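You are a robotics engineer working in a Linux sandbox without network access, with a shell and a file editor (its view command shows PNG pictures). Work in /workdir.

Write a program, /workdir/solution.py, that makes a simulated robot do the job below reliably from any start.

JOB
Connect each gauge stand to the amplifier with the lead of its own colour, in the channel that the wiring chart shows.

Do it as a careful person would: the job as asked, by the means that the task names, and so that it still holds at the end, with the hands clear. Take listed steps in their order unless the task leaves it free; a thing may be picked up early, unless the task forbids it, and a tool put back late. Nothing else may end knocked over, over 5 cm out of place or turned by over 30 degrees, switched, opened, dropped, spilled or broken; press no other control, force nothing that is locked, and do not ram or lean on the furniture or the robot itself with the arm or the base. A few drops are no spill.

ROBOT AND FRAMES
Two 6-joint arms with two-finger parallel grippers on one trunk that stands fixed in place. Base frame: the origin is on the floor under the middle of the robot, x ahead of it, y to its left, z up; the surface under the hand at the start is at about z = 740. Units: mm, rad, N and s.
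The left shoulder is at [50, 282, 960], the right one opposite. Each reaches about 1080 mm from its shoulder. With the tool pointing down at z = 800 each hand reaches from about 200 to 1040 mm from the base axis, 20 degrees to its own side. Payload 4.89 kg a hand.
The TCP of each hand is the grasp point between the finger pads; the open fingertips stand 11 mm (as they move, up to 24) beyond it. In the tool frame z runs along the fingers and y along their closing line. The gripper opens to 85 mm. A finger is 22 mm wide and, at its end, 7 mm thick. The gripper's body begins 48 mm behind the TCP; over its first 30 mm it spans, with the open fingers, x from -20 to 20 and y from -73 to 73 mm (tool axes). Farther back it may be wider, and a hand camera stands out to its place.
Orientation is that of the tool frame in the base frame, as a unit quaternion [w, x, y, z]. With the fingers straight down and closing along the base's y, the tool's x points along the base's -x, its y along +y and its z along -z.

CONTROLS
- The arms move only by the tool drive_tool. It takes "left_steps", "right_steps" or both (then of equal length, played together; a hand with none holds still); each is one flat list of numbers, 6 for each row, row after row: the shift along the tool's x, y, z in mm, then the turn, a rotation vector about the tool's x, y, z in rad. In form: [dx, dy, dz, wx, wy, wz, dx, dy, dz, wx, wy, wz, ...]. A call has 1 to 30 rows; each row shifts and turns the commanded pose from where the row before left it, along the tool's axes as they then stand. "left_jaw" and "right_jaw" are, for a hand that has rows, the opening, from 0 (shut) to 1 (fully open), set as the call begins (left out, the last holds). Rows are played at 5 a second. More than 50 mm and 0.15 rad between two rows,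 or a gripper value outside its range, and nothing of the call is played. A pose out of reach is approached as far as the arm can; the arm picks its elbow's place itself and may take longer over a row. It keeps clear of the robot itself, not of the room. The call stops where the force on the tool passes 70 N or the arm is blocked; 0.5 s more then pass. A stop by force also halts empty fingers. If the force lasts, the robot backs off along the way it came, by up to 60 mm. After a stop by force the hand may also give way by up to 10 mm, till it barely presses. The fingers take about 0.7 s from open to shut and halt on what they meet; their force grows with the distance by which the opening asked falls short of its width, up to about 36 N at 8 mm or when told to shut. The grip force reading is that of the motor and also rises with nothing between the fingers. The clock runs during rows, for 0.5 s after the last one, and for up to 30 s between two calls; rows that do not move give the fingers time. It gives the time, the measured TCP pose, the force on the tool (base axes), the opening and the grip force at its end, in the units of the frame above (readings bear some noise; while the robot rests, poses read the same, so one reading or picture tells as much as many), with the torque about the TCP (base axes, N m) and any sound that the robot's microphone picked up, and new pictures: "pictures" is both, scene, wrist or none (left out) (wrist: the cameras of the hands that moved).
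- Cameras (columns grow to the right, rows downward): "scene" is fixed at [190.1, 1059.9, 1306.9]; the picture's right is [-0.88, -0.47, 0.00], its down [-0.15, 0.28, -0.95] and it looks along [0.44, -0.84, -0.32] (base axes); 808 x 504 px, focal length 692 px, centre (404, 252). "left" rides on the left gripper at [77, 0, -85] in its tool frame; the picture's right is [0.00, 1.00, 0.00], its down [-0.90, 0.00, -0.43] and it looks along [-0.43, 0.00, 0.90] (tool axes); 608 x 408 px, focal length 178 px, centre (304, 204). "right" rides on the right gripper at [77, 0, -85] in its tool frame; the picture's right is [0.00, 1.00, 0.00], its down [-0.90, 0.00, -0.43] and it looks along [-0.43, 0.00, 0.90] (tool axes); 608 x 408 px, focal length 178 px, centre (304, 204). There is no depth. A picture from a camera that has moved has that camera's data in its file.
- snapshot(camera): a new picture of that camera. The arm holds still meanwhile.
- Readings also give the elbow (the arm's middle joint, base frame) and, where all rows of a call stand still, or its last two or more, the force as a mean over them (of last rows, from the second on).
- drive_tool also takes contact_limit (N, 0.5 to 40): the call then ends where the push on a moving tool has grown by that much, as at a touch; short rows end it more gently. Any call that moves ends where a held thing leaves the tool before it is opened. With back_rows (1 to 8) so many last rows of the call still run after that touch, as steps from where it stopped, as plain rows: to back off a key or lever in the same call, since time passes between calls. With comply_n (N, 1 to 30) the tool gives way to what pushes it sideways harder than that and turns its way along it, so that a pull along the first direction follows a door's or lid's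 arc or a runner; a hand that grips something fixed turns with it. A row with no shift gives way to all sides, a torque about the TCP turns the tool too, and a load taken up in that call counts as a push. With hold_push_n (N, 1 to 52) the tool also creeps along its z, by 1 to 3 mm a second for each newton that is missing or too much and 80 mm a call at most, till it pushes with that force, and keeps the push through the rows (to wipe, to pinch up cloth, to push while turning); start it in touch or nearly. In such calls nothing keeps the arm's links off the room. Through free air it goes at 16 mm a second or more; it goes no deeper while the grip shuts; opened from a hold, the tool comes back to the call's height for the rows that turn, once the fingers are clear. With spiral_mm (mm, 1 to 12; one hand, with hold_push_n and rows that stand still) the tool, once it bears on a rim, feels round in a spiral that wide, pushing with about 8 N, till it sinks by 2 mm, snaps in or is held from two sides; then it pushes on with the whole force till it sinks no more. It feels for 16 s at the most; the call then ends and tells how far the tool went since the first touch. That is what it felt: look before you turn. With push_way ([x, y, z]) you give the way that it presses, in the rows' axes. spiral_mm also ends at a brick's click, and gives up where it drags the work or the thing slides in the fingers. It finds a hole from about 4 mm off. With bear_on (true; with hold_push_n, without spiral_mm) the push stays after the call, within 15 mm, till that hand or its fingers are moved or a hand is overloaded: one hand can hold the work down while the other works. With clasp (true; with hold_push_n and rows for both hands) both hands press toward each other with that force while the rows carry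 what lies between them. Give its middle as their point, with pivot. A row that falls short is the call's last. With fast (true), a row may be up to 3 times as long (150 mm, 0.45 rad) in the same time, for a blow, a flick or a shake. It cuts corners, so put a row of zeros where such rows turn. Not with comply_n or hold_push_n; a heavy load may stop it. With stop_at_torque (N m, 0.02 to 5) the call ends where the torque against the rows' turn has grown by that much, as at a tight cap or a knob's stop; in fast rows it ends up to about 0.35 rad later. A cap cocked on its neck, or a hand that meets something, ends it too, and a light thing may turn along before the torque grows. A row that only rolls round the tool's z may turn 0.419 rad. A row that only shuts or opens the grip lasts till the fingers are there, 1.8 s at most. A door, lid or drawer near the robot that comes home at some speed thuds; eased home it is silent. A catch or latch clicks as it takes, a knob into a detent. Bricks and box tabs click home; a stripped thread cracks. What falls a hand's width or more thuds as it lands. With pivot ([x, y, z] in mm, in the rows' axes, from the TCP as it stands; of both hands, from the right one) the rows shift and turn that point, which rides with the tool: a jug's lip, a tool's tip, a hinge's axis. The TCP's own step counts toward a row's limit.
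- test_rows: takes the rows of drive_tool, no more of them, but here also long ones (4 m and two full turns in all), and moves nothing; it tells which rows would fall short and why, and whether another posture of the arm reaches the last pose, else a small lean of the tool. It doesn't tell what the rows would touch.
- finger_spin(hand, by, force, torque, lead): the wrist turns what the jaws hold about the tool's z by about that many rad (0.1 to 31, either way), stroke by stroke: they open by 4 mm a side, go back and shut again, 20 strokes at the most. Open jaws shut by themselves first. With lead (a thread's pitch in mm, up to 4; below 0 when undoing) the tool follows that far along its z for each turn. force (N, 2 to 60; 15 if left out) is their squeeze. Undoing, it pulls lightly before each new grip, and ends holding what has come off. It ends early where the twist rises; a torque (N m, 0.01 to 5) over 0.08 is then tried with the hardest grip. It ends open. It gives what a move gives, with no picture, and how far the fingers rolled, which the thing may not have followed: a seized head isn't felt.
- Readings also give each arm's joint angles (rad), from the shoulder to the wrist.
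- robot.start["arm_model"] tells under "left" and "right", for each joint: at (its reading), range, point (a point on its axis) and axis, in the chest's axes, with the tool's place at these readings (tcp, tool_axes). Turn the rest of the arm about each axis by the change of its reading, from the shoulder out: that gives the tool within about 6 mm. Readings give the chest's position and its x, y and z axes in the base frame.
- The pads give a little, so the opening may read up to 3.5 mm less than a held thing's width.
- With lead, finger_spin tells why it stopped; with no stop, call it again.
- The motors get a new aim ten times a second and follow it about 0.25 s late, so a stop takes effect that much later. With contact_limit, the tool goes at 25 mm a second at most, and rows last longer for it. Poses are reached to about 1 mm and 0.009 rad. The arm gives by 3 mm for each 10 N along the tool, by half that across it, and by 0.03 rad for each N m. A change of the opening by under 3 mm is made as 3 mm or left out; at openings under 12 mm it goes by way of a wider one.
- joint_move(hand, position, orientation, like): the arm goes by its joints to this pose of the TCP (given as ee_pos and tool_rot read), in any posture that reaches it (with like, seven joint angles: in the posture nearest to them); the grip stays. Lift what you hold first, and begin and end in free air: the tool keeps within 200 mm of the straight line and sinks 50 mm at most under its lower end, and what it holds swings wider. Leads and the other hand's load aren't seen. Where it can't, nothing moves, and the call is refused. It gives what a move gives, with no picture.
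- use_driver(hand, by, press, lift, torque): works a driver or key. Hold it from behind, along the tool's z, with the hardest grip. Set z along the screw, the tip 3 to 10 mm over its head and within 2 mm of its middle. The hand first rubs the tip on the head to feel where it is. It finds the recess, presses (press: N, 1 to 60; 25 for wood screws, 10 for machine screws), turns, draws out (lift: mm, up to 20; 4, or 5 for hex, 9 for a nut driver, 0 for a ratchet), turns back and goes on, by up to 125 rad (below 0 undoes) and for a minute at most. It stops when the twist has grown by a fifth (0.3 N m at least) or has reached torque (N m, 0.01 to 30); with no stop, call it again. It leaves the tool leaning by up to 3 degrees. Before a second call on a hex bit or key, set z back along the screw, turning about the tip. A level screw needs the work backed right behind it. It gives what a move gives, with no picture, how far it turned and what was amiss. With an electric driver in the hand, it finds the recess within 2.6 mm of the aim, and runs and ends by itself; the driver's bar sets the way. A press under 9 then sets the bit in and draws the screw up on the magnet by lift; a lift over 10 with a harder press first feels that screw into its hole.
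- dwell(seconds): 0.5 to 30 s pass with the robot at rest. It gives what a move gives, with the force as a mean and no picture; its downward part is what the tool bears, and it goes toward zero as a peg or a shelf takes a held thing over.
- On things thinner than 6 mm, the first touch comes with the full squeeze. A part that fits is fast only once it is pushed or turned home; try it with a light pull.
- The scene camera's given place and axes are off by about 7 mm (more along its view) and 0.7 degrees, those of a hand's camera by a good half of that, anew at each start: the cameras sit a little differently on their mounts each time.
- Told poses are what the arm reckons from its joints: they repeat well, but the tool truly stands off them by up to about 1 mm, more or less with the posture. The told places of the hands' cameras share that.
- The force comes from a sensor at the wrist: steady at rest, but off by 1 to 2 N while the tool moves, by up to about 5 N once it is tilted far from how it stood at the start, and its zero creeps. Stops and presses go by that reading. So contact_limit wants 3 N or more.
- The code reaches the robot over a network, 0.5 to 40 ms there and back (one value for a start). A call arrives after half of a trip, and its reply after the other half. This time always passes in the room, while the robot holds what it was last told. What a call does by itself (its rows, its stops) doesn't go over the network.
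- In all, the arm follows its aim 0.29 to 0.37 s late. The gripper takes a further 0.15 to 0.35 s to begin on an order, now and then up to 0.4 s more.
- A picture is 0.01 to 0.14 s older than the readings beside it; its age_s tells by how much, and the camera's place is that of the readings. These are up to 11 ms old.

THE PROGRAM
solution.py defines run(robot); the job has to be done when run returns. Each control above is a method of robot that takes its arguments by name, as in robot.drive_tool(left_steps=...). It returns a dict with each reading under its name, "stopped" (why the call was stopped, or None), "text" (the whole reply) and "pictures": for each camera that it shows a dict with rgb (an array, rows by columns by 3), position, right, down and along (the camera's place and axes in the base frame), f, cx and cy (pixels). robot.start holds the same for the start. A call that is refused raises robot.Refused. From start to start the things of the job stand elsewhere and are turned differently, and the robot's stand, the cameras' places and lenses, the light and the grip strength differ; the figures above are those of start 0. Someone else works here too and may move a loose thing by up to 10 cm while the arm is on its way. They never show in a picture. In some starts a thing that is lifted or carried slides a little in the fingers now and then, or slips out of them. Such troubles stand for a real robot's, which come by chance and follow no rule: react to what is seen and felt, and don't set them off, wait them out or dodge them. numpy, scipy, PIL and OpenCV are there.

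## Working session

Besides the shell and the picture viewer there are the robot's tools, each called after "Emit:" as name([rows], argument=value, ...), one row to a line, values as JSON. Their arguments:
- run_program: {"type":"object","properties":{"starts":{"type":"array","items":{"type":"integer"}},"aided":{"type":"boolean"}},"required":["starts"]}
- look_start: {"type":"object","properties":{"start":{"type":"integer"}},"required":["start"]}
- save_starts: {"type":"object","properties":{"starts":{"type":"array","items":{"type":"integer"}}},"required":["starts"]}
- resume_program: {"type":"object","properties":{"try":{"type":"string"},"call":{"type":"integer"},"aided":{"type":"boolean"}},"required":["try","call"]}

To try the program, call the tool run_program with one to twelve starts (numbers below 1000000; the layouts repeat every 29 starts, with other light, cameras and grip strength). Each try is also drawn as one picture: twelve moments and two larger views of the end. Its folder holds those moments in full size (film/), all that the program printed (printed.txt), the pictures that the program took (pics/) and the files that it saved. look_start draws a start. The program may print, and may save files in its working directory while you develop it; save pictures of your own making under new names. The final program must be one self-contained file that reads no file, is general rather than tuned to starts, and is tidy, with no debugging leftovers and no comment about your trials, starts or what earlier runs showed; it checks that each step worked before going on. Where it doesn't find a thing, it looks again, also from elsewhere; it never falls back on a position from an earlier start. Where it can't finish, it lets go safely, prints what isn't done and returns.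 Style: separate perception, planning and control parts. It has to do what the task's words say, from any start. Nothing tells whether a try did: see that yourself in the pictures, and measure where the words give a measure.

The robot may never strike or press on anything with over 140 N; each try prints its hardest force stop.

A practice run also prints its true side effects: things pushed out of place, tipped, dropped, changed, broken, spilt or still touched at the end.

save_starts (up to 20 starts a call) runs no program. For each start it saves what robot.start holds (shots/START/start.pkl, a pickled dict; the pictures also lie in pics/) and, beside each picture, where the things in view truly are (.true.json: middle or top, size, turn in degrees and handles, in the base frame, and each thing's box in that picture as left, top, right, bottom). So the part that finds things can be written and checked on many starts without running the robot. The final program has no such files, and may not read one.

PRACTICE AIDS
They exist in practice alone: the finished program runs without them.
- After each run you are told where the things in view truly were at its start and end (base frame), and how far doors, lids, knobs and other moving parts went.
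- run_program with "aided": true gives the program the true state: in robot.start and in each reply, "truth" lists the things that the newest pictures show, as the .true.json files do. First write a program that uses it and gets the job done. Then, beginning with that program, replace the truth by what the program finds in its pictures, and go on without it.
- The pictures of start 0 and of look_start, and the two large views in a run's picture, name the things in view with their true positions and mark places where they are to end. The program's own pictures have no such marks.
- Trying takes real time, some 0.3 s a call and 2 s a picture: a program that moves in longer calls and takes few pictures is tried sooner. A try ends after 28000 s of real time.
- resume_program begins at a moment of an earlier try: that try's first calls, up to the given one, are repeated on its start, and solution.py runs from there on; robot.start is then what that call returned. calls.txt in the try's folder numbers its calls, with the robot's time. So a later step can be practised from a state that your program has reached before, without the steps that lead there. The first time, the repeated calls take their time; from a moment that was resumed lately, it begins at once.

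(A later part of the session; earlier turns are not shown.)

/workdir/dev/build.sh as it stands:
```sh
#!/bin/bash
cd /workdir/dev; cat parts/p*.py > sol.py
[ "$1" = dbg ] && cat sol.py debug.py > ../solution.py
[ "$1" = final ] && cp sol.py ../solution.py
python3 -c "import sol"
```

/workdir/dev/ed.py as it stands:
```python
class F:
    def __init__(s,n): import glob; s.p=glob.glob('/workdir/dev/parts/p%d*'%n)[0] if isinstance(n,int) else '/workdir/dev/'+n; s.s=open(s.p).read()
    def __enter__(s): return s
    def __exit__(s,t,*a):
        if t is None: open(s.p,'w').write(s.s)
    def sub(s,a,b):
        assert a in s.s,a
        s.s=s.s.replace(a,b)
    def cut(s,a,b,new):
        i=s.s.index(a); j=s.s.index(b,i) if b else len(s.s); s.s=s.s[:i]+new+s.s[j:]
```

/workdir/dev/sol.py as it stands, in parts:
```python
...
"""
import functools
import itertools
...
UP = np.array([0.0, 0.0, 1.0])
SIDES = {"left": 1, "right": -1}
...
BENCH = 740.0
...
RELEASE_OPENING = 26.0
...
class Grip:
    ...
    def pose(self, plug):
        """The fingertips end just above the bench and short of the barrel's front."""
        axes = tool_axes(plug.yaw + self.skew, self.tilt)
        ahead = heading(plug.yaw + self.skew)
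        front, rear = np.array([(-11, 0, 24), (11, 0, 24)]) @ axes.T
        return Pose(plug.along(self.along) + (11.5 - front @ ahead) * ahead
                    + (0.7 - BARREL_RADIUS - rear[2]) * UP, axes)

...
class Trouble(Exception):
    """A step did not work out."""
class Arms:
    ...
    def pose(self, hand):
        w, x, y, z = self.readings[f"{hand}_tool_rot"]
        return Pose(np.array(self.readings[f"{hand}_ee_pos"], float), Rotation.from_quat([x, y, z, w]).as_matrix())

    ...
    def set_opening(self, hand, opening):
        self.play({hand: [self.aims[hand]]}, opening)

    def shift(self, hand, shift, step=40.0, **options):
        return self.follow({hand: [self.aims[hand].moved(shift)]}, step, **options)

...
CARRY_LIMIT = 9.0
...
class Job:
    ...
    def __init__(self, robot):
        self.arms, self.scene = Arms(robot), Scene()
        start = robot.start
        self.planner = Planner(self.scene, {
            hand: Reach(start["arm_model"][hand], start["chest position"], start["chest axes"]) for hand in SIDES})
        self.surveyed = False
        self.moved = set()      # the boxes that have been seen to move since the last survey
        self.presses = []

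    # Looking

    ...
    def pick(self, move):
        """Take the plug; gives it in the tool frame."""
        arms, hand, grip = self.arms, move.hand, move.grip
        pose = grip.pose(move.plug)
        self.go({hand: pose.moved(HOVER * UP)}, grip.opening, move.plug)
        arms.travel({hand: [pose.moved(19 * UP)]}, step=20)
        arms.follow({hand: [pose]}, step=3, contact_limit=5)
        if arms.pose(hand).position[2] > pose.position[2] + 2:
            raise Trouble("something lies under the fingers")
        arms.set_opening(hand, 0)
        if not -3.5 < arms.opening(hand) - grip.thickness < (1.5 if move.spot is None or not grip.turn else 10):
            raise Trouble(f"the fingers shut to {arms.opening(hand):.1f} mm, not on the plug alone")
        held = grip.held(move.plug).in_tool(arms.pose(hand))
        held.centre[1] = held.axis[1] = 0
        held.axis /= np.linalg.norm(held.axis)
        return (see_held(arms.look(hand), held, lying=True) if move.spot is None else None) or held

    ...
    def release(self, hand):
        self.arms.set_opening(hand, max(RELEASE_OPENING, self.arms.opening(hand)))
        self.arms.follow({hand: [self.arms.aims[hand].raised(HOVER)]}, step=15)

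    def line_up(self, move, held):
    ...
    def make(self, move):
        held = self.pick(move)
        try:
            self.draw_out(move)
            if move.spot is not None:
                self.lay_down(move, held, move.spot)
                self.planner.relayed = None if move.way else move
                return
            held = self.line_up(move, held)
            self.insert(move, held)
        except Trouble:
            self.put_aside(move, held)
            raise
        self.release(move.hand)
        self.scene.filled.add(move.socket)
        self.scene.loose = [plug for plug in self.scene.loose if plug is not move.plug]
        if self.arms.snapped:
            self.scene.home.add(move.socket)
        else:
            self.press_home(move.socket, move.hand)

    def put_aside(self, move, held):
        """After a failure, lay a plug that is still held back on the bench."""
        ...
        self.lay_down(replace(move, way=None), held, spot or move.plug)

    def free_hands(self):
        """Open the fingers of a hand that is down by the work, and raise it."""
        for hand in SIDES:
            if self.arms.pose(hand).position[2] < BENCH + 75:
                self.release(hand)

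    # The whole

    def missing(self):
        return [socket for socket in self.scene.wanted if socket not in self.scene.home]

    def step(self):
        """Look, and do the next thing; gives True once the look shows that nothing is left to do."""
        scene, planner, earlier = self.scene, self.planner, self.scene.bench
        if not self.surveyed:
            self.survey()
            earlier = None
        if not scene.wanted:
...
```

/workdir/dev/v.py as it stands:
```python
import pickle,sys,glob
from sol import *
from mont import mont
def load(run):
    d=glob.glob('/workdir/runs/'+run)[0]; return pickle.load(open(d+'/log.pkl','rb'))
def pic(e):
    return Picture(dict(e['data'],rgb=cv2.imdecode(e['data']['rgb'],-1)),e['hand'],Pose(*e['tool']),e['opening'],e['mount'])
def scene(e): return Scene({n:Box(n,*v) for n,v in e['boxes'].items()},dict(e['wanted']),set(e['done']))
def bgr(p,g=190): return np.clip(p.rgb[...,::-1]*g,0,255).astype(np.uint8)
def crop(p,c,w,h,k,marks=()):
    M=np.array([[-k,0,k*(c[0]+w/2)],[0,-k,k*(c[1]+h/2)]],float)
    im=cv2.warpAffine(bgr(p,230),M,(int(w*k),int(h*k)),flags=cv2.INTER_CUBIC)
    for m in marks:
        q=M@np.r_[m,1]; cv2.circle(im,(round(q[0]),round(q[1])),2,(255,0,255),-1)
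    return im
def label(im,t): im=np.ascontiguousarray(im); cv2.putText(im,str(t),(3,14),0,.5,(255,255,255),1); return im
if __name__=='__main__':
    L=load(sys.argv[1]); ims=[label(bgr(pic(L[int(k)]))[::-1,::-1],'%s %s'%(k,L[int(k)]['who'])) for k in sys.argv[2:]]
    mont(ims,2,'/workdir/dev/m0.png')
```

Emit:
run_program(starts=[8,13,20,1,9,26], aided=true)

```text
start 8: the program ran to its end; ended at 202 s after 65 calls; force stops 0; side effects: none; picture: runs/016_start8/film.png
truly, at the start (base frame, mm): red lead middle [621.0, -274.0, 743.0]; red plug middle [601.0, -120.0, 747.0], turned 5.0 degrees; red plug middle [643.0, -120.0, 747.0], turned 6.0 degrees; blue lead middle [648.0, 186.0, 743.0]; blue plug middle [711.0, 44.0, 747.0], turned 39.0 degrees; blue plug middle [747.0, 66.0, 747.0], turned -150.0 degrees; yellow lead middle [744.0, 67.0, 745.0]; yellow plug middle [707.0, -81.0, 747.0], turned 170.0 degrees; yellow plug middle [749.0, -86.0, 747.0], turned 161.0 degrees; green lead middle [679.0, -376.0, 743.0]; green plug middle [684.0, -220.0, 747.0], turned -3.0 degrees; green plug middle [725.0, -227.0, 747.0], turned 168.0 degrees; gauge stand middle [816.0, -296.0, 834.0], turned -99.0 degrees; gauge stand middle [832.0, -409.0, 834.0], turned -99.0 degrees; gauge stand middle [822.0, 196.0, 834.0], turned -100.0 degrees; gauge stand middle [877.0, 77.0, 834.0], turned -87.0 degrees
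truly, at the end (base frame, mm): red lead middle [688.0, -718.0, 743.0]; red plug middle [627.0, -573.0, 747.0], turned -176.0 degrees; red plug middle [663.0, -566.0, 747.0], turned 19.0 degrees; blue lead middle [648.0, 186.0, 743.0]; blue plug middle [711.0, 44.0, 747.0], turned -169.0 degrees; blue plug middle [740.0, 62.0, 747.0], turned -166.0 degrees; yellow lead middle [655.0, 506.0, 743.0]; yellow plug middle [640.0, 350.0, 747.0], turned -180.0 degrees; yellow plug middle [719.0, 364.0, 747.0], turned -164.0 degrees; green lead middle [679.0, -376.0, 743.0]; green plug middle [684.0, -220.0, 747.0], turned -3.0 degrees; green plug middle [725.0, -227.0, 747.0], turned 165.0 degrees; gauge stand middle [816.0, -296.0, 834.0], turned -99.0 degrees; gauge stand middle [822.0, 196.0, 834.0], turned -100.0 degrees; gauge stand middle [832.0, -409.0, 834.0], turned -99.0 degrees; gauge stand middle [877.0, 77.0, 834.0], turned -87.0 degrees
Stopped: test end.
Not done: the red lead is not in the red stand.
Not done: the red lead is not in channel 2.
Not done: the yellow lead is not in the yellow stand.
Not done: the yellow lead is not in channel 1.
Not done: the green lead is not in the green stand.
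Not done: the green lead is not in channel 3.
Not done: the blue lead is not in the blue stand.
Not done: the blue lead is not in channel 4.

start 13: the program ran to its end; ended at 164 s after 48 calls; force stops 0; side effects: none; picture: runs/016_start13/film.png
truly, at the start (base frame, mm): red lead middle [655.0, -173.0, 743.0]; red plug middle [611.0, -22.0, 747.0], turned -171.0 degrees; red plug middle [652.0, -20.0, 747.0], turned -170.0 degrees; blue lead middle [697.0, 178.0, 743.0]; blue plug middle [699.0, 22.0, 747.0], turned 14.0 degrees; blue plug middle [740.0, 28.0, 747.0], turned -174.0 degrees; yellow lead middle [615.0, 237.0, 743.0]; yellow plug middle [607.0, 81.0, 747.0], turned 178.0 degrees; yellow plug middle [649.0, 85.0, 747.0], turned 9.0 degrees; green lead middle [654.0, -263.0, 744.0]; green plug middle [695.0, -111.0, 747.0], turned -39.0 degrees; green plug middle [735.0, -133.0, 747.0], turned 164.0 degrees; gauge stand middle [838.0, 182.0, 834.0], turned -89.0 degrees; gauge stand middle [838.0, -175.0, 834.0], turned -97.0 degrees; gauge stand middle [850.0, 300.0, 834.0], turned -102.0 degrees
truly, at the end (base frame, mm): red lead middle [664.0, -610.0, 743.0]; red plug middle [643.0, -446.0, 747.0], turned -1.0 degrees; red plug middle [727.0, -471.0, 747.0], turned 167.0 degrees; blue lead middle [697.0, 178.0, 743.0]; blue plug middle [699.0, 22.0, 747.0], turned 15.0 degrees; blue plug middle [740.0, 28.0, 747.0], turned -174.0 degrees; yellow lead middle [699.0, 621.0, 743.0]; yellow plug middle [644.0, 475.0, 747.0], turned 13.0 degrees; yellow plug middle [684.0, 466.0, 747.0], turned 12.0 degrees; green lead middle [696.0, -203.0, 743.0]; green plug middle [703.0, -53.0, 747.0], turned 6.0 degrees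; green plug middle [733.0, -49.0, 747.0], turned -6.0 degrees; gauge stand middle [838.0, 182.0, 834.0], turned -89.0 degrees; gauge stand middle [838.0, -175.0, 834.0], turned -97.0 degrees; gauge stand middle [850.0, 300.0, 834.0], turned -102.0 degrees; gauge stand middle [893.0, -325.0, 834.0], turned -108.0 degrees
Stopped: test end.
Not done: the red lead is not in the red stand.
Not done: the red lead is not in channel 2.
Not done: the yellow lead is not in the yellow stand.
Not done: the yellow lead is not in channel 1.
Not done: the green lead is not in the green stand.
Not done: the green lead is not in channel 3.
Not done: the blue lead is not in the blue stand.
Not done: the blue lead is not in channel 4.

start 20: the program ran to its end; ended at 214 s after 55 calls; force stops 0; side effects: none; picture: runs/016_start20/film.png
truly, at the start (base frame, mm): red lead middle [655.0, -374.0, 744.0]; red plug middle [612.0, -228.0, 747.0], turned -178.0 degrees; red plug middle [652.0, -215.0, 747.0], turned -166.0 degrees; blue lead middle [725.0, 221.0, 743.0]; blue plug middle [707.0, 67.0, 747.0], turned 8.0 degrees; blue plug middle [748.0, 67.0, 747.0], turned 178.0 degrees; yellow lead middle [668.0, 128.0, 743.0]; yellow plug middle [619.0, -14.0, 747.0], turned 155.0 degrees; yellow plug middle [658.0, -29.0, 747.0], turned -19.0 degrees; green lead middle [678.0, -328.0, 744.0]; green plug middle [705.0, -178.0, 747.0], turned 161.0 degrees; green plug middle [745.0, -184.0, 747.0], turned -17.0 degrees; gauge stand middle [840.0, -348.0, 834.0], turned -94.0 degrees; gauge stand middle [851.0, -243.0, 834.0], turned -84.0 degrees; gauge stand middle [834.0, 255.0, 834.0], turned -94.0 degrees; gauge stand middle [844.0, 125.0, 834.0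], turned -99.0 degrees
truly, at the end (base frame, mm): red lead middle [698.0, -650.0, 743.0]; red plug middle [643.0, -498.0, 747.0], turned 1.0 degrees; red plug middle [732.0, -495.0, 747.0], turned 12.0 degrees; blue lead middle [725.0, 221.0, 743.0]; blue plug middle [707.0, 67.0, 747.0], turned 8.0 degrees; blue plug middle [748.0, 67.0, 747.0], turned 178.0 degrees; yellow lead middle [644.0, 559.0, 743.0]; yellow plug middle [647.0, 399.0, 747.0], turned 178.0 degrees; yellow plug middle [733.0, 430.0, 747.0], turned 20.0 degrees; green lead middle [726.0, -344.0, 744.0]; green plug middle [732.0, -187.0, 747.0], turned -38.0 degrees; green plug middle [763.0, -200.0, 747.0], turned 164.0 degrees; gauge stand middle [844.0, 125.0, 834.0], turned -99.0 degrees; gauge stand middle [851.0, -243.0, 834.0], turned -84.0 degrees; gauge stand middle [840.0, -348.0, 834.0], turned -94.0 degrees; gauge stand middle [834.0, 255.0, 834.0], turned -94.0 degrees
Stopped: test end.
Not done: the red lead is not in the red stand.
Not done: the red lead is not in channel 2.
Not done: the yellow lead is not in the yellow stand.
Not done: the yellow lead is not in channel 1.
Not done: the green lead is not in the green stand.
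Not done: the green lead is not in channel 3.
Not done: the blue lead is not in the blue stand.
Not done: the blue lead is not in channel 4.

start 1: the program ran to its end; ended at 219 s after 57 calls; force stops 0; side effects: none; picture: runs/016_start1/film.png
truly, at the start (base frame, mm): red lead middle [586.0, -271.0, 742.0]; red plug middle [605.0, -116.0, 747.0], turned -15.0 degrees; red plug middle [645.0, -127.0, 747.0], turned -15.0 degrees; blue lead middle [768.0, 269.0, 743.0]; blue plug middle [755.0, 114.0, 747.0], turned 9.0 degrees; blue plug middle [797.0, 116.0, 747.0], turned -179.0 degrees; yellow lead middle [579.0, 125.0, 736.0]; yellow plug middle [634.0, -20.0, 747.0], turned -148.0 degrees; yellow plug middle [670.0, 1.0, 747.0], turned -149.0 degrees; green lead middle [791.0, -370.0, 743.0]; green plug middle [742.0, -223.0, 747.0], turned 17.0 degrees; green plug middle [784.0, -215.0, 747.0], turned -172.0 degrees; gauge stand middle [880.0, 268.0, 834.0], turned -88.0 degrees; gauge stand middle [879.0, -230.0, 834.0], turned -104.0 degrees; gauge stand middle [905.0, 143.0, 834.0], turned -85.0 degrees; gauge stand middle [913.0, -367.0, 834.0], turned -99.0 degrees
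truly, at the end (base frame, mm): red lead middle [658.0, -664.0, 743.0]; red plug middle [646.0, -498.0, 747.0], turned 1.0 degrees; red plug middle [719.0, -527.0, 747.0], turned 153.0 degrees; blue lead middle [768.0, 269.0, 743.0]; blue plug middle [755.0, 114.0, 747.0], turned 9.0 degrees; blue plug middle [797.0, 116.0, 747.0], turned -179.0 degrees; yellow lead middle [659.0, 572.0, 743.0]; yellow plug middle [649.0, 405.0, 747.0], turned 169.0 degrees; yellow plug middle [714.0, 435.0, 747.0], turned 24.0 degrees; green lead middle [791.0, -370.0, 743.0]; green plug middle [742.0, -223.0, 747.0], turned 17.0 degrees; green plug middle [784.0, -215.0, 747.0], turned -172.0 degrees; gauge stand middle [879.0, -230.0, 834.0], turned -104.0 degrees; gauge stand middle [905.0, 143.0, 834.0], turned -85.0 degrees; gauge stand middle [880.0, 268.0, 834.0], turned -88.0 degrees; gauge stand middle [913.0, -367.0, 834.0], turned -99.0 degrees
Stopped: test end.
Not done: the red lead is not in the red stand.
Not done: the red lead is not in channel 2.
Not done: the yellow lead is not in the yellow stand.
Not done: the yellow lead is not in channel 1.
Not done: the green lead is not in the green stand.
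Not done: the green lead is not in channel 3.
Not done: the blue lead is not in the blue stand.
Not done: the blue lead is not in channel 4.

start 9: the program ran to its end; ended at 215 s after 56 calls; force stops 0; side effects: none; picture: runs/016_start9/film.png
truly, at the start (base frame, mm): red lead middle [647.0, -166.0, 743.0]; red plug middle [650.0, -10.0, 747.0], turned -7.0 degrees; red plug middle [692.0, -16.0, 747.0], turned -3.0 degrees; blue lead middle [779.0, 229.0, 743.0]; blue plug middle [750.0, 79.0, 747.0], turned -7.0 degrees; blue plug middle [791.0, 72.0, 747.0], turned 170.0 degrees; yellow lead middle [627.0, 340.0, 734.0]; yellow plug middle [657.0, 189.0, 747.0], turned -159.0 degrees; yellow plug middle [696.0, 203.0, 747.0], turned -160.0 degrees; green lead middle [781.0, -237.0, 743.0]; green plug middle [749.0, -88.0, 747.0], turned 14.0 degrees; green plug middle [791.0, -80.0, 747.0], turned -170.0 degrees; gauge stand middle [877.0, 351.0, 834.0], turned -97.0 degrees; gauge stand middle [881.0, -260.0, 834.0], turned -86.0 degrees; gauge stand middle [885.0, 238.0, 834.0], turned -78.0 degrees; gauge stand middle [889.0, -146.0, 834.0], turned -98.0 degrees
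truly, at the end (base frame, mm): red lead middle [709.0, -562.0, 743.0]; red plug middle [695.0, -397.0, 747.0], turned 0.0 degrees; red plug middle [774.0, -425.0, 747.0], turned 72.0 degrees; blue lead middle [779.0, 229.0, 743.0]; blue plug middle [750.0, 79.0, 747.0], turned -7.0 degrees; blue plug middle [791.0, 72.0, 747.0], turned 170.0 degrees; yellow lead middle [697.0, 661.0, 745.0]; yellow plug middle [690.0, 501.0, 747.0], turned 180.0 degrees; yellow plug middle [806.0, 564.0, 747.0], turned 50.0 degrees; green lead middle [781.0, -237.0, 743.0]; green plug middle [749.0, -88.0, 747.0], turned 14.0 degrees; green plug middle [791.0, -80.0, 747.0], turned -170.0 degrees; gauge stand middle [885.0, 238.0, 834.0], turned -78.0 degrees; gauge stand middle [889.0, -146.0, 834.0], turned -98.0 degrees; gauge stand middle [877.0, 351.0, 834.0], turned -97.0 degrees; gauge stand middle [881.0, -260.0, 834.0], turned -86.0 degrees
Stopped: test end.
Not done: the red lead is not in the red stand.
Not done: the red lead is not in channel 2.
Not done: the yellow lead is not in the yellow stand.
Not done: the yellow lead is not in channel 1.
Not done: the green lead is not in the green stand.
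Not done: the green lead is not in channel 3.
Not done: the blue lead is not in the blue stand.
Not done: the blue lead is not in channel 4.

start 26: the program ran to its end; ended at 166 s after 48 calls; force stops 0; side effects: none; picture: runs/016_start26/film.png
truly, at the start (base frame, mm): red lead middle [673.0, -268.0, 743.0]; red plug middle [622.0, -121.0, 747.0], turned -169.0 degrees; red plug middle [663.0, -112.0, 747.0], turned -169.0 degrees; blue lead middle [701.0, 197.0, 743.0]; blue plug middle [696.0, 41.0, 747.0], turned 12.0 degrees; blue plug middle [737.0, 45.0, 747.0], turned -176.0 degrees; yellow lead middle [623.0, 149.0, 743.0]; yellow plug middle [595.0, -4.0, 747.0], turned 171.0 degrees; yellow plug middle [637.0, -6.0, 747.0], turned 1.0 degrees; green lead middle [726.0, -382.0, 751.0]; green plug middle [710.0, -266.0, 747.0], turned -165.0 degrees; green plug middle [750.0, -253.0, 747.0], turned -164.0 degrees; gauge stand middle [844.0, -285.0, 834.0], turned -88.0 degrees; gauge stand middle [853.0, -412.0, 834.0], turned -96.0 degrees; gauge stand middle [860.0, 77.0, 834.0], turned -105.0 degrees; gauge stand middle [874.0, 223.0, 834.0], turned -73.0 degrees
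truly, at the end (base frame, mm): red lead middle [661.0, -711.0, 743.0]; red plug middle [645.0, -547.0, 747.0], turned 2.0 degrees; red plug middle [724.0, -571.0, 747.0], turned -6.0 degrees; blue lead middle [701.0, 197.0, 743.0]; blue plug middle [696.0, 41.0, 747.0], turned 12.0 degrees; blue plug middle [737.0, 45.0, 747.0], turned -176.0 degrees; yellow lead middle [697.0, 520.0, 743.0]; yellow plug middle [640.0, 374.0, 747.0], turned -6.0 degrees; yellow plug middle [680.0, 367.0, 747.0], turned 134.0 degrees; green lead middle [656.0, -298.0, 751.0]; green plug middle [703.0, -175.0, 747.0], turned 171.0 degrees; green plug middle [768.0, -243.0, 747.0], turned 154.0 degrees; gauge stand middle [844.0, -285.0, 834.0], turned -88.0 degrees; gauge stand middle [860.0, 77.0, 834.0], turned -105.0 degrees; gauge stand middle [853.0, -412.0, 834.0], turned -96.0 degrees; gauge stand middle [874.0, 223.0, 834.0], turned -73.0 degrees
Stopped: test end.
Not done: the red lead is not in the red stand.
Not done: the red lead is not in channel 2.
Not done: the yellow lead is not in the yellow stand.
Not done: the yellow lead is not in channel 1.
Not done: the green lead is not in the green stand.
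Not done: the green lead is not in channel 3.
Not done: the blue lead is not in the blue stand.
Not done: the blue lead is not in channel 4.
```

```bash
cd /workdir/dev; python s.py '016_*' | cut -c1-200; python top.py -n 0,2 '016_start*'
```

```text
== 016_start1
#23 p13 hoist R r(602,-124,76) => r1 R t20 s0 a0 o29 RELAYr(645,-505,90)
#39 p16 hoist L y(630,-11,-59) => y1 L t20 s0 a0 o29 RELAYy(645,413,-90)
== 016_start13
#21 p13 hoist R r(612,-29,99) => r1 R t20 s0 a0 o29 RELAYr(645,-455,90)
#37 p16 sweep L y(627,93,-85)
== 016_start20
#21 p13 hoist R r(612,-239,93) => r1 R t20 s0 a0 o29 RELAYr(645,-507,90)
#37 p16 hoist L y(621,-7,-110) => y1 L t20 s0 a0 o29 RELAYy(647,407,-90)
== 016_start26
#21 p13 hoist R r(623,-128,102) => r1 R t20 s0 a0 o29 RELAYr(647,-557,90)
#37 p16 sweep L y(616,5,-93)
== 016_start8
 ? ?
#29 p17 sweep R r(622,-127,89) ? ?
#48 p24 hoist L y(709,-73,-97) => y1 L t20 s0 a0 o29 RELAYy(641,359,-90)
== 016_start9
#23 p13 hoist R r(648,-18,81) => r1 R t20 s0 a0 o29 RELAYr(695,-405,90)
#40 p16 hoist L y(654,198,-69) => y1 L t20 s0 a0 o29 RELAYy(695,509,-90)
```

View /workdir/dev/m0.png

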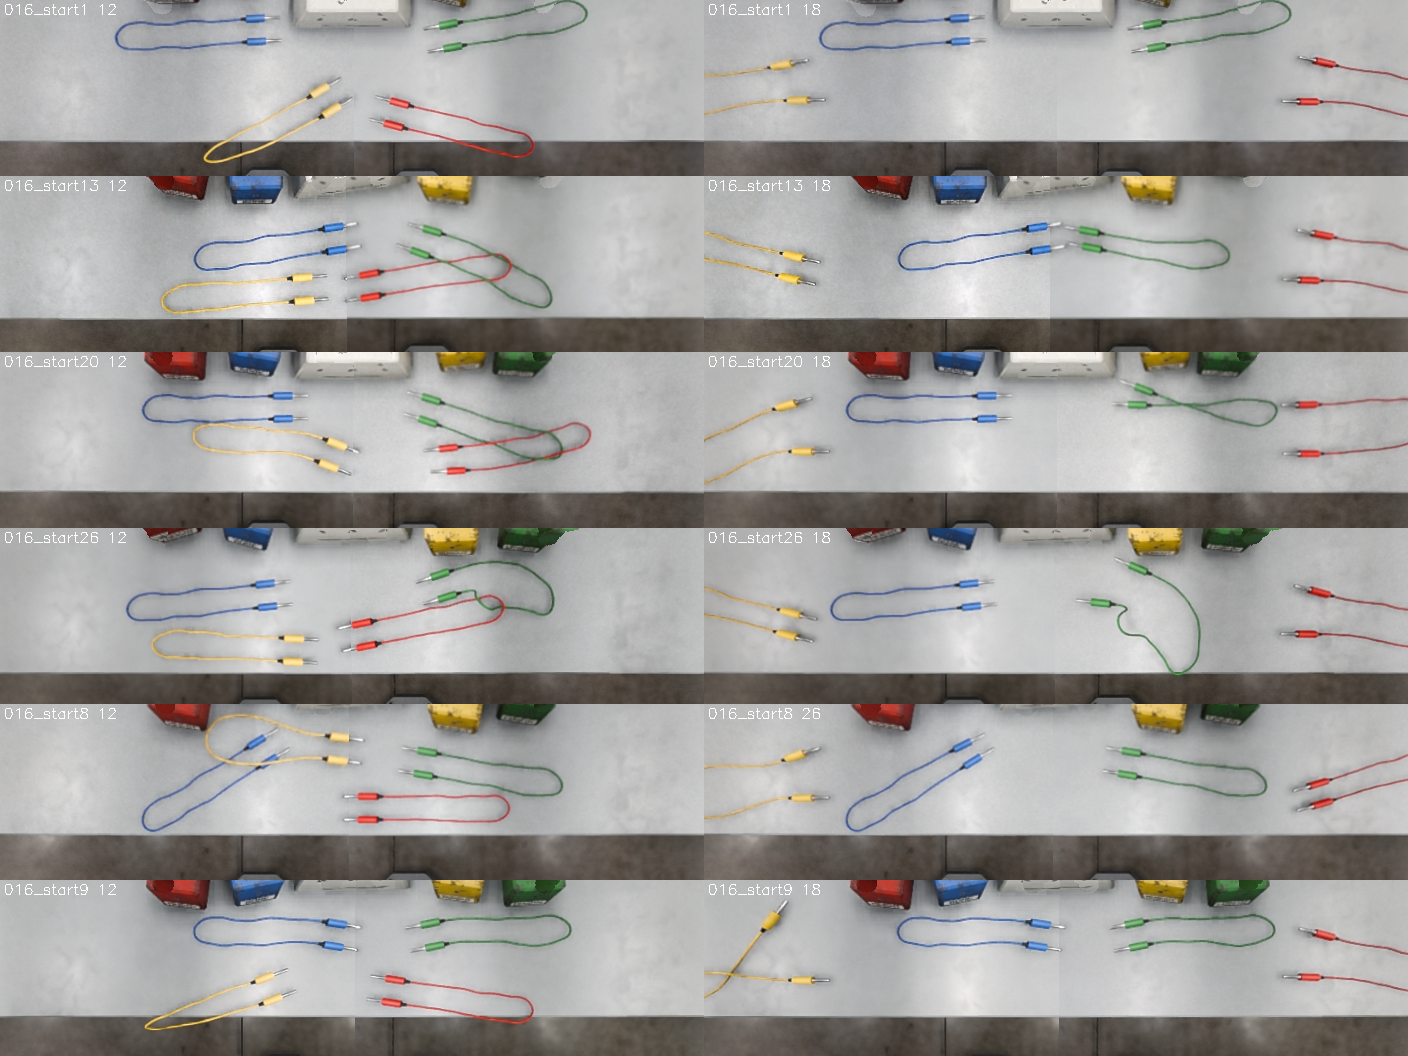

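```bash
cd /workdir/dev; cat > e7.py <<'EOF'
from ed import F
with F(7) as f:
    f.sub('''        self.presses = []
''','''        self.presses = []
        self.carrier = None     # the hand that holds a plug
''')
    f.sub('''        arms.set_opening(hand, 0)
        if not -3.5''','''        self.carrier = hand
        arms.set_opening(hand, 0)
        if not -3.5''')
    f.sub('''        self.arms.set_opening(hand, max(RELEASE_OPENING, self.arms.opening(hand)))
''','''        self.arms.set_opening(hand, max(RELEASE_OPENING, self.arms.opening(hand)))
        self.carrier = None
''')
    f.cut('''    def free_hands(self):''','''    # The whole''','''    def free_hands(self):
        """Set down what is held and raise the hands, feeling for a cord that they may have hooked."""
        arms = self.arms
        for hand in SIDES:
            if hand == self.carrier and arms.opening(hand) > 2:
                arms.shift(hand, (BENCH + 28 - arms.aims[hand].position[2]) * UP, step=20, contact_limit=5)
            if hand == self.carrier or arms.pose(hand).position[2] < BENCH + 75:
                self.release(hand)
            for opening in (None, 0, 50):
                rise = BENCH + 215 - arms.aims[hand].position[2]
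                if rise < 5 or not arms.shift(hand, rise * UP, opening=opening, contact_limit=CARRY_LIMIT):
                    break
                arms.shift(hand, -30 * UP, contact_limit=CARRY_LIMIT)
            else:
                raise Trouble(f"the {hand} hand is caught in a cord")

''')
    f.sub('''        except Trouble:
            self.put_aside(move, held)
            raise''','''        except Trouble:
            with contextlib.suppress(Trouble):
                self.put_aside(move, held)
            raise''')
with F(0) as f:
    f.sub("import functools","import contextlib\nimport functools")
EOF
python e7.py && ./build.sh dbg
```

```text
(no output)
```

Emit:
run_program(starts=[117,119,121,124,125,126,128,129,130,131,136,142])

```text
start 117: the program ran to its end; ended at 925 s after 391 calls; force stops 0; side effects: none; picture: runs/017_start117/film.png
truly, at the start (base frame, mm): red lead middle [586.0, -271.0, 742.0]; red plug middle [605.0, -116.0, 747.0], turned -15.0 degrees; red plug middle [645.0, -127.0, 747.0], turned -15.0 degrees; blue lead middle [768.0, 269.0, 743.0]; blue plug middle [755.0, 114.0, 747.0], turned 9.0 degrees; blue plug middle [797.0, 116.0, 747.0], turned -179.0 degrees; yellow lead middle [579.0, 125.0, 736.0]; yellow plug middle [634.0, -20.0, 747.0], turned -148.0 degrees; yellow plug middle [670.0, 1.0, 747.0], turned -149.0 degrees; green lead middle [791.0, -370.0, 743.0]; green plug middle [742.0, -223.0, 747.0], turned 17.0 degrees; green plug middle [784.0, -215.0, 747.0], turned -172.0 degrees; gauge stand middle [879.0, -230.0, 834.0], turned -104.0 degrees; gauge stand middle [913.0, -367.0, 834.0], turned -99.0 degrees; gauge stand middle [880.0, 268.0, 834.0], turned -88.0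 degrees; gauge stand middle [905.0, 143.0, 834.0], turned -85.0 degrees
truly, at the end (base frame, mm): red lead middle [676.0, 126.0, 770.0]; red plug middle [773.0, -25.0, 785.0], turned -76.0 degrees; red plug middle [816.0, 266.0, 785.0], turned 86.0 degrees; blue lead middle [674.0, 19.0, 760.0]; blue plug middle [773.0, -125.0, 785.0], turned -92.0 degrees; blue plug middle [841.0, 138.0, 785.0], turned -87.0 degrees; yellow lead middle [675.0, -98.0, 764.0]; yellow plug middle [773.0, 25.0, 785.0], turned -94.0 degrees; yellow plug middle [818.0, -215.0, 785.0], turned 82.0 degrees; green lead middle [683.0, -227.0, 758.0]; green plug middle [773.0, -75.0, 785.0], turned 43.0 degrees; green plug middle [850.0, -357.0, 785.0], turned 67.0 degrees
All four stands are connected.

start 119: the program ran to its end; ended at 932 s after 450 calls; force stops 1, the hardest at 70 N; side effects: none; picture: runs/017_start119/film.png
truly, at the start (base frame, mm): red lead middle [636.0, -227.0, 740.0]; red plug middle [663.0, -74.0, 747.0], turned -19.0 degrees; red plug middle [703.0, -87.0, 747.0], turned -19.0 degrees; blue lead middle [785.0, 186.0, 743.0]; blue plug middle [774.0, 30.0, 747.0], turned 10.0 degrees; blue plug middle [815.0, 33.0, 747.0], turned -178.0 degrees; yellow lead middle [664.0, 246.0, 743.0]; yellow plug middle [667.0, 90.0, 747.0], turned -178.0 degrees; yellow plug middle [708.0, 97.0, 747.0], turned 13.0 degrees; green lead middle [799.0, -271.0, 743.0]; green plug middle [774.0, -121.0, 747.0], turned 12.0 degrees; green plug middle [816.0, -114.0, 747.0], turned -172.0 degrees; gauge stand middle [918.0, 141.0, 834.0], turned -76.0 degrees
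truly, at the end (base frame, mm): red lead middle [750.0, 112.0, 765.0]; red plug middle [870.0, -13.0, 785.0], turned -63.0 degrees; red plug middle [864.0, 257.0, 785.0], turned 107.0 degrees; blue lead middle [719.0, -5.0, 760.0]; blue plug middle [863.0, -113.0, 785.0], turned 100.0 degrees; blue plug middle [855.0, 125.0, 785.0], turned -88.0 degrees; yellow lead middle [736.0, -73.0, 765.0]; yellow plug middle [874.0, 36.0, 785.0], turned 95.0 degrees; yellow plug middle [836.0, -217.0, 785.0], turned 85.0 degrees; green lead middle [725.0, -170.0, 771.0]; green plug middle [866.0, -63.0, 785.0], turned -95.0 degrees; green plug middle [835.0, -328.0, 785.0], turned -123.0 degrees
All four stands are connected.

start 121: the program ran to its end; ended at 929 s after 421 calls; force stops 0; side effects: none; picture: runs/017_start121/film.png
truly, at the start (base frame, mm): red lead middle [593.0, -121.0, 742.0]; red plug middle [610.0, 34.0, 747.0], turned -14.0 degrees; red plug middle [651.0, 23.0, 747.0], turned -14.0 degrees; blue lead middle [696.0, 368.0, 743.0]; blue plug middle [755.0, 223.0, 747.0], turned 35.0 degrees; blue plug middle [791.0, 244.0, 747.0], turned -152.0 degrees; yellow lead middle [666.0, 271.0, 743.0]; yellow plug middle [684.0, 117.0, 747.0], turned -173.0 degrees; yellow plug middle [725.0, 127.0, 747.0], turned 18.0 degrees; green lead middle [766.0, -266.0, 743.0]; green plug middle [734.0, -114.0, 747.0], turned 11.0 degrees; green plug middle [776.0, -111.0, 747.0], turned -179.0 degrees; gauge stand middle [851.0, 377.0, 834.0], turned -71.0 degrees; gauge stand middle [883.0, -256.0, 834.0], turned -105.0 degrees; gauge stand middle [899.0, -118.0, 834.0], turned -94.0 degrees; gauge stand middle [904.0, 219.0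, 834.0], turned -91.0 degrees
truly, at the end (base frame, mm): red lead middle [670.0, 207.0, 763.0]; red plug middle [775.0, 74.0, 785.0], turned -87.0 degrees; red plug middle [790.0, 357.0, 785.0], turned 105.0 degrees; blue lead middle [675.0, 112.0, 760.0]; blue plug middle [779.0, -26.0, 785.0], turned -90.0 degrees; blue plug middle [841.0, 220.0, 785.0], turned -96.0 degrees; yellow lead middle [684.0, -7.0, 765.0]; yellow plug middle [774.0, 124.0, 785.0], turned -97.0 degrees; yellow plug middle [836.0, -114.0, 785.0], turned 89.0 degrees; green lead middle [665.0, -108.0, 758.0]; green plug middle [777.0, 24.0, 785.0], turned 85.0 degrees; green plug middle [820.0, -239.0, 785.0], turned 65.0 degrees; gauge stand middle [851.0, 377.0, 834.0], turned -71.0 degrees
All four stands are connected.

start 124: the program ran to its end; ended at 730 s after 351 calls; force stops 1, the hardest at 70 N; side effects: none; picture: runs/017_start124/film.png
truly, at the start (base frame, mm): red lead middle [621.0, -274.0, 743.0]; red plug middle [601.0, -120.0, 747.0], turned 5.0 degrees; red plug middle [643.0, -120.0, 747.0], turned 6.0 degrees; blue lead middle [648.0, 186.0, 743.0]; blue plug middle [711.0, 44.0, 747.0], turned 39.0 degrees; blue plug middle [747.0, 66.0, 747.0], turned -150.0 degrees; yellow lead middle [744.0, 67.0, 745.0]; yellow plug middle [707.0, -81.0, 747.0], turned 170.0 degrees; yellow plug middle [749.0, -86.0, 747.0], turned 161.0 degrees; green lead middle [679.0, -376.0, 743.0]; green plug middle [684.0, -220.0, 747.0], turned -3.0 degrees; green plug middle [725.0, -227.0, 747.0], turned 168.0 degrees; gauge stand middle [832.0, -409.0, 834.0], turned -99.0 degrees; gauge stand middle [816.0, -296.0, 834.0], turned -99.0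 degrees; gauge stand middle [822.0, 196.0, 834.0], turned -100.0 degrees; gauge stand middle [877.0, 77.0, 834.0], turned -87.0 degrees
truly, at the end (base frame, mm): red lead middle [670.0, 61.0, 766.0]; red plug middle [799.0, -76.0, 785.0], turned -67.0 degrees; red plug middle [760.0, 207.0, 785.0], turned 77.0 degrees; blue lead middle [672.0, -52.0, 760.0]; blue plug middle [805.0, -176.0, 785.0], turned -89.0 degrees; blue plug middle [815.0, 74.0, 785.0], turned -90.0 degrees; yellow lead middle [668.0, -146.0, 764.0]; yellow plug middle [795.0, -26.0, 785.0], turned -88.0 degrees; yellow plug middle [755.0, -288.0, 785.0], turned 83.0 degrees; green lead middle [652.0, -250.0, 760.0]; green plug middle [802.0, -126.0, 785.0], turned -85.0 degrees; green plug middle [770.0, -399.0, 785.0], turned -98.0 degrees; gauge stand middle [832.0, -409.0, 834.0], turned -99.0 degrees; gauge stand middle [818.0, -296.0, 834.0], turned -98.0 degrees
All four stands are connected.

start 125: the program ran to its end; ended at 963 s after 411 calls; force stops 1, the hardest at 70 N; side effects: none; picture: runs/017_start125/film.png
truly, at the start (base frame, mm): red lead middle [647.0, -166.0, 743.0]; red plug middle [650.0, -10.0, 747.0], turned -7.0 degrees; red plug middle [692.0, -16.0, 747.0], turned -3.0 degrees; blue lead middle [779.0, 229.0, 743.0]; blue plug middle [750.0, 79.0, 747.0], turned -7.0 degrees; blue plug middle [791.0, 72.0, 747.0], turned 170.0 degrees; yellow lead middle [627.0, 340.0, 734.0]; yellow plug middle [657.0, 189.0, 747.0], turned -159.0 degrees; yellow plug middle [696.0, 203.0, 747.0], turned -160.0 degrees; green lead middle [781.0, -237.0, 743.0]; green plug middle [749.0, -88.0, 747.0], turned 14.0 degrees; green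 plug middle [791.0, -80.0, 747.0], turned -170.0 degrees; gauge stand middle [885.0, 238.0, 834.0], turned -78.0 degrees
truly, at the end (base frame, mm): red lead middle [722.0, 212.0, 769.0]; red plug middle [846.0, 77.0, 785.0], turned -66.0 degrees; red plug middle [815.0, 359.0, 785.0], turned 78.0 degrees; blue lead middle [697.0, 106.0, 768.0]; blue plug middle [848.0, -23.0, 785.0], turned -88.0 degrees; blue plug middle [823.0, 225.0, 785.0], turned -79.0 degrees; yellow lead middle [714.0, 7.0, 770.0]; yellow plug middle [843.0, 127.0, 785.0], turned -86.0 degrees; yellow plug middle [826.0, -137.0, 785.0], turned 80.0 degrees; green lead middle [734.0, -135.0, 776.0]; green plug middle [846.0, 27.0, 785.0], turned -89.0 degrees; green plug middle [817.0, -265.0, 785.0], turned 94.0 degrees; gauge stand middle [878.0, 351.0, 834.0], turned -97.0 degrees
All four stands are connected.

start 126: the program ran to its end; ended at 893 s after 417 calls; force stops 1, the hardest at 70 N; side effects: none; picture: runs/017_start126/film.png
truly, at the start (base frame, mm): red lead middle [570.0, -343.0, 731.0]; red plug middle [604.0, -193.0, 747.0], turned -23.0 degrees; red plug middle [643.0, -209.0, 747.0], turned -23.0 degrees; blue lead middle [734.0, 115.0, 743.0]; blue plug middle [703.0, -34.0, 747.0], turned -9.0 degrees; blue plug middle [743.0, -42.0, 747.0], turned 168.0 degrees; yellow lead middle [642.0, 138.0, 743.0]; yellow plug middle [607.0, -13.0, 747.0], turned 168.0 degrees; yellow plug middle [649.0, -18.0, 747.0], turned -1.0 degrees; green lead middle [725.0, -390.0, 743.0]; green plug middle [713.0, -235.0, 747.0], turned 3.0 degrees; green plug middle [755.0, -238.0, 747.0], turned 174.0 degrees; gauge stand middle [835.0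, 210.0, 834.0], turned -86.0 degrees; gauge stand middle [830.0, 61.0, 834.0], turned -91.0 degrees; gauge stand middle [852.0, -275.0, 834.0], turned -93.0 degrees
truly, at the end (base frame, mm): red lead middle [655.0, 62.0, 767.0]; red plug middle [782.0, -79.0, 785.0], turned -97.0 degrees; red plug middle [772.0, 206.0, 785.0], turned 95.0 degrees; blue lead middle [635.0, -66.0, 757.0]; blue plug middle [780.0, -179.0, 785.0], turned -115.0 degrees; blue plug middle [766.0, 61.0, 785.0], turned -101.0 degrees; yellow lead middle [663.0, -149.0, 764.0]; yellow plug middle [783.0, -29.0, 785.0], turned -98.0 degrees; yellow plug middle [788.0, -272.0, 785.0], turned 89.0 degrees; green lead middle [703.0, -272.0, 759.0]; green plug middle [780.0, -129.0, 785.0], turned -82.0 degrees; green plug middle [887.0, -372.0, 785.0], turned 84.0 degrees
All four stands are connected.

start 128: the program ran to its end; ended at 836 s after 381 calls; force stops 0; side effects: none; picture: runs/017_start128/film.png
truly, at the start (base frame, mm): red lead middle [742.0, -208.0, 746.0]; red plug middle [665.0, -75.0, 747.0], turned 25.0 degrees; red plug middle [704.0, -59.0, 747.0], turned 26.0 degrees; blue lead middle [790.0, 237.0, 743.0]; blue plug middle [760.0, 85.0, 747.0], turned -2.0 degrees; blue plug middle [801.0, 81.0, 747.0], turned 173.0 degrees; yellow lead middle [721.0, 258.0, 743.0]; yellow plug middle [681.0, 107.0, 747.0], turned 166.0 degrees; yellow plug middle [722.0, 102.0, 747.0], turned -3.0 degrees; green lead middle [740.0, -352.0, 743.0]; green plug middle [769.0, -200.0, 747.0], turned -14.0 degrees; green plug middle [809.0, -213.0, 747.0], turned 159.0 degrees; gauge stand middle [910.0, -378.0, 834.0], turned -100.0 degrees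; gauge stand middle [932.0, -247.0, 834.0], turned -98.0 degrees
truly, at the end (base frame, mm): red lead middle [705.0, 118.0, 772.0]; red plug middle [822.0, -25.0, 785.0], turned 88.0 degrees; red plug middle [815.0, 268.0, 785.0], turned 87.0 degrees; blue lead middle [716.0, 26.0, 758.0]; blue plug middle [822.0, -125.0, 785.0], turned 125.0 degrees; blue plug middle [871.0, 138.0, 785.0], turned -113.0 degrees; yellow lead middle [727.0, -111.0, 764.0]; yellow plug middle [822.0, 25.0, 785.0], turned 131.0 degrees; yellow plug middle [868.0, -238.0, 785.0], turned 89.0 degrees; green lead middle [707.0, -217.0, 759.0]; green plug middle [823.0, -75.0, 785.0], turned 85.0 degrees; green plug middle [847.0, -367.0, 785.0], turned 69.0 degrees
All four stands are connected.

start 129: the program ran to its end; ended at 925 s after 439 calls; force stops 0; side effects: none; picture: runs/017_start129/film.png
truly, at the start (base frame, mm): red lead middle [655.0, -173.0, 743.0]; red plug middle [611.0, -22.0, 747.0], turned -171.0 degrees; red plug middle [652.0, -20.0, 747.0], turned -170.0 degrees; blue lead middle [697.0, 178.0, 743.0]; blue plug middle [699.0, 22.0, 747.0], turned 14.0 degrees; blue plug middle [740.0, 28.0, 747.0], turned -174.0 degrees; yellow lead middle [615.0, 237.0, 743.0]; yellow plug middle [607.0, 81.0, 747.0], turned 178.0 degrees; yellow plug middle [649.0, 85.0, 747.0], turned 9.0 degrees; green lead middle [654.0, -263.0, 744.0]; green plug middle [695.0, -111.0, 747.0], turned -39.0 degrees; green plug middle [735.0, -133.0, 747.0], turned 164.0 degrees; gauge stand middle [838.0, 182.0, 834.0], turned -89.0 degrees; gauge stand middle [838.0, -175.0, 834.0], turned -97.0 degrees; gauge stand middle [850.0, 300.0, 834.0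], turned -102.0 degrees
truly, at the end (base frame, mm): red lead middle [667.0, 168.0, 768.0]; red plug middle [796.0, 27.0, 785.0], turned -81.0 degrees; red plug middle [787.0, 313.0, 785.0], turned 79.0 degrees; blue lead middle [657.0, 39.0, 759.0]; blue plug middle [809.0, -73.0, 785.0], turned -97.0 degrees; blue plug middle [774.0, 181.0, 785.0], turned -108.0 degrees; yellow lead middle [661.0, -45.0, 762.0]; yellow plug middle [789.0, 76.0, 785.0], turned 104.0 degrees; yellow plug middle [777.0, -170.0, 785.0], turned 88.0 degrees; green lead middle [685.0, -164.0, 759.0]; green plug middle [803.0, -23.0, 785.0], turned -77.0 degrees; green plug middle [832.0, -305.0, 785.0], turned 69.0 degrees; gauge stand middle [850.0, 300.0, 834.0], turned -102.0 degrees
All four stands are connected.

start 130: the program ran to its end; ended at 870 s after 378 calls; force stops 0; side effects: none; picture: runs/017_start130/film.png
truly, at the start (base frame, mm): red lead middle [586.0, -274.0, 741.0]; red plug middle [610.0, -120.0, 747.0], turned -18.0 degrees; red plug middle [650.0, -133.0, 747.0], turned -18.0 degrees; blue lead middle [729.0, 192.0, 743.0]; blue plug middle [699.0, 39.0, 747.0], turned 2.0 degrees; blue plug middle [741.0, 36.0, 747.0], turned 174.0 degrees; yellow lead middle [646.0, 225.0, 743.0]; yellow plug middle [606.0, 75.0, 747.0], turned 166.0 degrees; yellow plug middle [648.0, 70.0, 747.0], turned -3.0 degrees; green lead middle [722.0, -296.0, 743.0]; green plug middle [701.0, -142.0, 747.0], turned 6.0 degrees; green plug middle [743.0, -142.0, 747.0], turned 177.0 degrees; gauge stand middle [827.0, 135.0, 834.0], turned -99.0 degrees; gauge amplifier middle [838.0, -41.0, 776.0], turned -83.0 degrees; gauge stand middle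 [942.0, 259.0, 834.0], turned -74.0 degrees
truly, at the end (base frame, mm): red lead middle [710.0, 116.0, 762.0]; red plug middle [771.0, -24.0, 785.0], turned -3.0 degrees; red plug middle [881.0, 242.0, 785.0], turned -72.0 degrees; blue lead middle [644.0, 0.0, 759.0]; blue plug middle [784.0, -123.0, 785.0], turned -88.0 degrees; blue plug middle [763.0, 145.0, 785.0], turned 83.0 degrees; yellow lead middle [657.0, -103.0, 765.0]; yellow plug middle [767.0, 26.0, 785.0], turned 98.0 degrees; yellow plug middle [790.0, -231.0, 785.0], turned 101.0 degrees; green lead middle [652.0, -227.0, 772.0]; green plug middle [778.0, -73.0, 785.0], turned -85.0 degrees; green plug middle [777.0, -367.0, 785.0], turned -82.0 degrees; gauge stand middle [842.0, -368.0, 834.0], turned -90.0 degrees
All four stands are connected.

start 131: the program ran to its end; ended at 1126 s after 538 calls; force stops 1, the hardest at 70 N; side effects: none; picture: runs/017_start131/film.png
truly, at the start (base frame, mm): red lead middle [598.0, -360.0, 743.0]; red plug middle [613.0, -205.0, 747.0], turned -12.0 degrees; red plug middle [654.0, -215.0, 747.0], turned -11.0 degrees; blue lead middle [723.0, 258.0, 743.0]; blue plug middle [701.0, 103.0, 747.0], turned 5.0 degrees; blue plug middle [743.0, 103.0, 747.0], turned 177.0 degrees; yellow lead middle [605.0, 100.0, 742.0]; yellow plug middle [667.0, -43.0, 747.0], turned -149.0 degrees; yellow plug middle [703.0, -20.0, 747.0], turned -149.0 degrees; green lead middle [755.0, -305.0, 743.0]; green plug middle [700.0, -159.0, 747.0], turned 19.0 degrees; green plug middle [741.0, -150.0, 747.0], turned -170.0 degrees; gauge stand middle [865.0, -367.0, 834.0], turned -97.0 degrees; gauge stand middle [883.0, -250.0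, 834.0], turned -98.0 degrees; gauge stand middle [819.0, 252.0, 834.0], turned -74.0 degrees
truly, at the end (base frame, mm): red lead middle [651.0, 93.0, 762.0]; red plug middle [758.0, 235.0, 785.0], turned -71.0 degrees; red plug middle [804.0, -36.0, 785.0], turned 8.0 degrees; blue lead middle [645.0, 5.0, 758.0]; blue plug middle [784.0, -133.0, 785.0], turned -102.0 degrees; blue plug middle [776.0, 126.0, 785.0], turned -99.0 degrees; yellow lead middle [696.0, -100.0, 768.0]; yellow plug middle [813.0, 14.0, 785.0], turned -104.0 degrees; yellow plug middle [821.0, -241.0, 785.0], turned 83.0 degrees; green lead middle [705.0, -229.0, 768.0]; green plug middle [794.0, -85.0, 785.0], turned -104.0 degrees; green plug middle [801.0, -359.0, 785.0], turned -91.0 degrees; gauge stand middle [819.0, 252.0, 834.0], turned -74.0 degrees; gauge stand middle [865.0, -367.0, 834.0], turned -97.0 degrees
Trying again: the green plug did not snap home.
Trying again: the red plug did not snap home.
All four stands are connected.

start 136: the program ran to its end; ended at 773 s after 328 calls; force stops 0; side effects: none; picture: runs/017_start136/film.png
truly, at the start (base frame, mm): red lead middle [655.0, -374.0, 744.0]; red plug middle [612.0, -228.0, 747.0], turned -178.0 degrees; red plug middle [652.0, -215.0, 747.0], turned -166.0 degrees; blue lead middle [725.0, 221.0, 743.0]; blue plug middle [707.0, 67.0, 747.0], turned 8.0 degrees; blue plug middle [748.0, 67.0, 747.0], turned 178.0 degrees; yellow lead middle [668.0, 128.0, 743.0]; yellow plug middle [619.0, -14.0, 747.0], turned 155.0 degrees; yellow plug middle [658.0, -29.0, 747.0], turned -19.0 degrees; green lead middle [678.0, -328.0, 744.0]; green plug middle [705.0, -178.0, 747.0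], turned 161.0 degrees; green plug middle [745.0, -184.0, 747.0], turned -17.0 degrees; gauge stand middle [840.0, -348.0, 834.0], turned -94.0 degrees; gauge stand middle [834.0, 255.0, 834.0], turned -94.0 degrees; gauge stand middle [851.0, -243.0, 834.0], turned -84.0 degrees
truly, at the end (base frame, mm): red lead middle [648.0, 116.0, 770.0]; red plug middle [773.0, -25.0, 785.0], turned -88.0 degrees; red plug middle [770.0, 259.0, 785.0], turned 84.0 degrees; blue lead middle [643.0, 13.0, 758.0]; blue plug middle [772.0, -125.0, 785.0], turned -102.0 degrees; blue plug middle [781.0, 135.0, 785.0], turned -100.0 degrees; yellow lead middle [658.0, -115.0, 770.0]; yellow plug middle [773.0, 25.0, 785.0], turned -97.0 degrees; yellow plug middle [788.0, -250.0, 785.0], turned 105.0 degrees; green lead middle [640.0, -206.0, 759.0]; green plug middle [772.0, -75.0, 785.0], turned 46.0 degrees; green plug middle [776.0, -343.0, 785.0], turned 80.0 degrees; gauge stand middle [840.0, -348.0, 834.0], turned -94.0 degrees; gauge stand middle [834.0, 255.0, 834.0], turned -94.0 degrees
All four stands are connected.

start 142: the program ran to its end; ended at 1150 s after 579 calls; force stops 0; side effects: none; picture: runs/017_start142/film.png
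truly, at the start (base frame, mm): red lead middle [673.0, -268.0, 743.0]; red plug middle [622.0, -121.0, 747.0], turned -169.0 degrees; red plug middle [663.0, -112.0, 747.0], turned -169.0 degrees; blue lead middle [701.0, 197.0, 743.0]; blue plug middle [696.0, 41.0, 747.0], turned 12.0 degrees; blue plug middle [737.0, 45.0, 747.0], turned -176.0 degrees; yellow lead middle [623.0, 149.0, 743.0]; yellow plug middle [595.0, -4.0, 747.0], turned 171.0 degrees; yellow plug middle [637.0, -6.0, 747.0], turned 1.0 degrees; green lead middle [726.0, -382.0, 751.0]; green plug middle [710.0, -266.0, 747.0], turned -165.0 degrees; green plug middle [750.0, -253.0, 747.0], turned -164.0 degrees; gauge stand middle [853.0, -412.0, 834.0], turned -96.0 degrees; gauge stand middle [844.0, -285.0, 834.0], turned -88.0 degrees; gauge stand middle [860.0, 77.0, 834.0], turned -105.0 degrees; gauge stand middle [874.0, 223.0, 834.0], turned -73.0 degrees
truly, at the end (base frame, mm): red lead middle [695.0, 54.0, 765.0]; red plug middle [806.0, -78.0, 785.0], turned -82.0 degrees; red plug middle [813.0, 204.0, 785.0], turned 102.0 degrees; blue lead middle [674.0, -36.0, 758.0]; blue plug middle [809.0, -178.0, 785.0], turned -108.0 degrees; blue plug middle [798.0, 93.0, 785.0], turned -109.0 degrees; yellow lead middle [677.0, -154.0, 762.0]; yellow plug middle [804.0, -29.0, 785.0], turned -134.0 degrees; yellow plug middle [785.0, -287.0, 785.0], turned -92.0 degrees; green lead middle [718.0, -288.0, 762.0]; green plug middle [789.0, -404.0, 785.0], turned 83.0 degrees; green plug middle [808.0, -129.0, 785.0], turned 90.0 degrees; gauge stand middle [852.0, -411.0, 834.0], turned -96.0 degrees; gauge stand middle [850.0, -285.0, 834.0], turned -88.0 degrees
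Trying again: the green pin jams in its socket.
Trying again: the green lead caught on something.
Trying again: the green lead caught on something.
Trying again: something lies under the fingers.
Trying again: the yellow plug did not snap home.
Trying again: the yellow plug did not snap home.
Trying again: the yellow plug did not snap home.
Trying again: no plug that can be taken was found.
Trying again: no plug that can be taken was found.
Trying again: no plug that can be taken was found.
Trying again: no plug that can be taken was found.
Not done: the yellow lead is not in the yellow stand.
```

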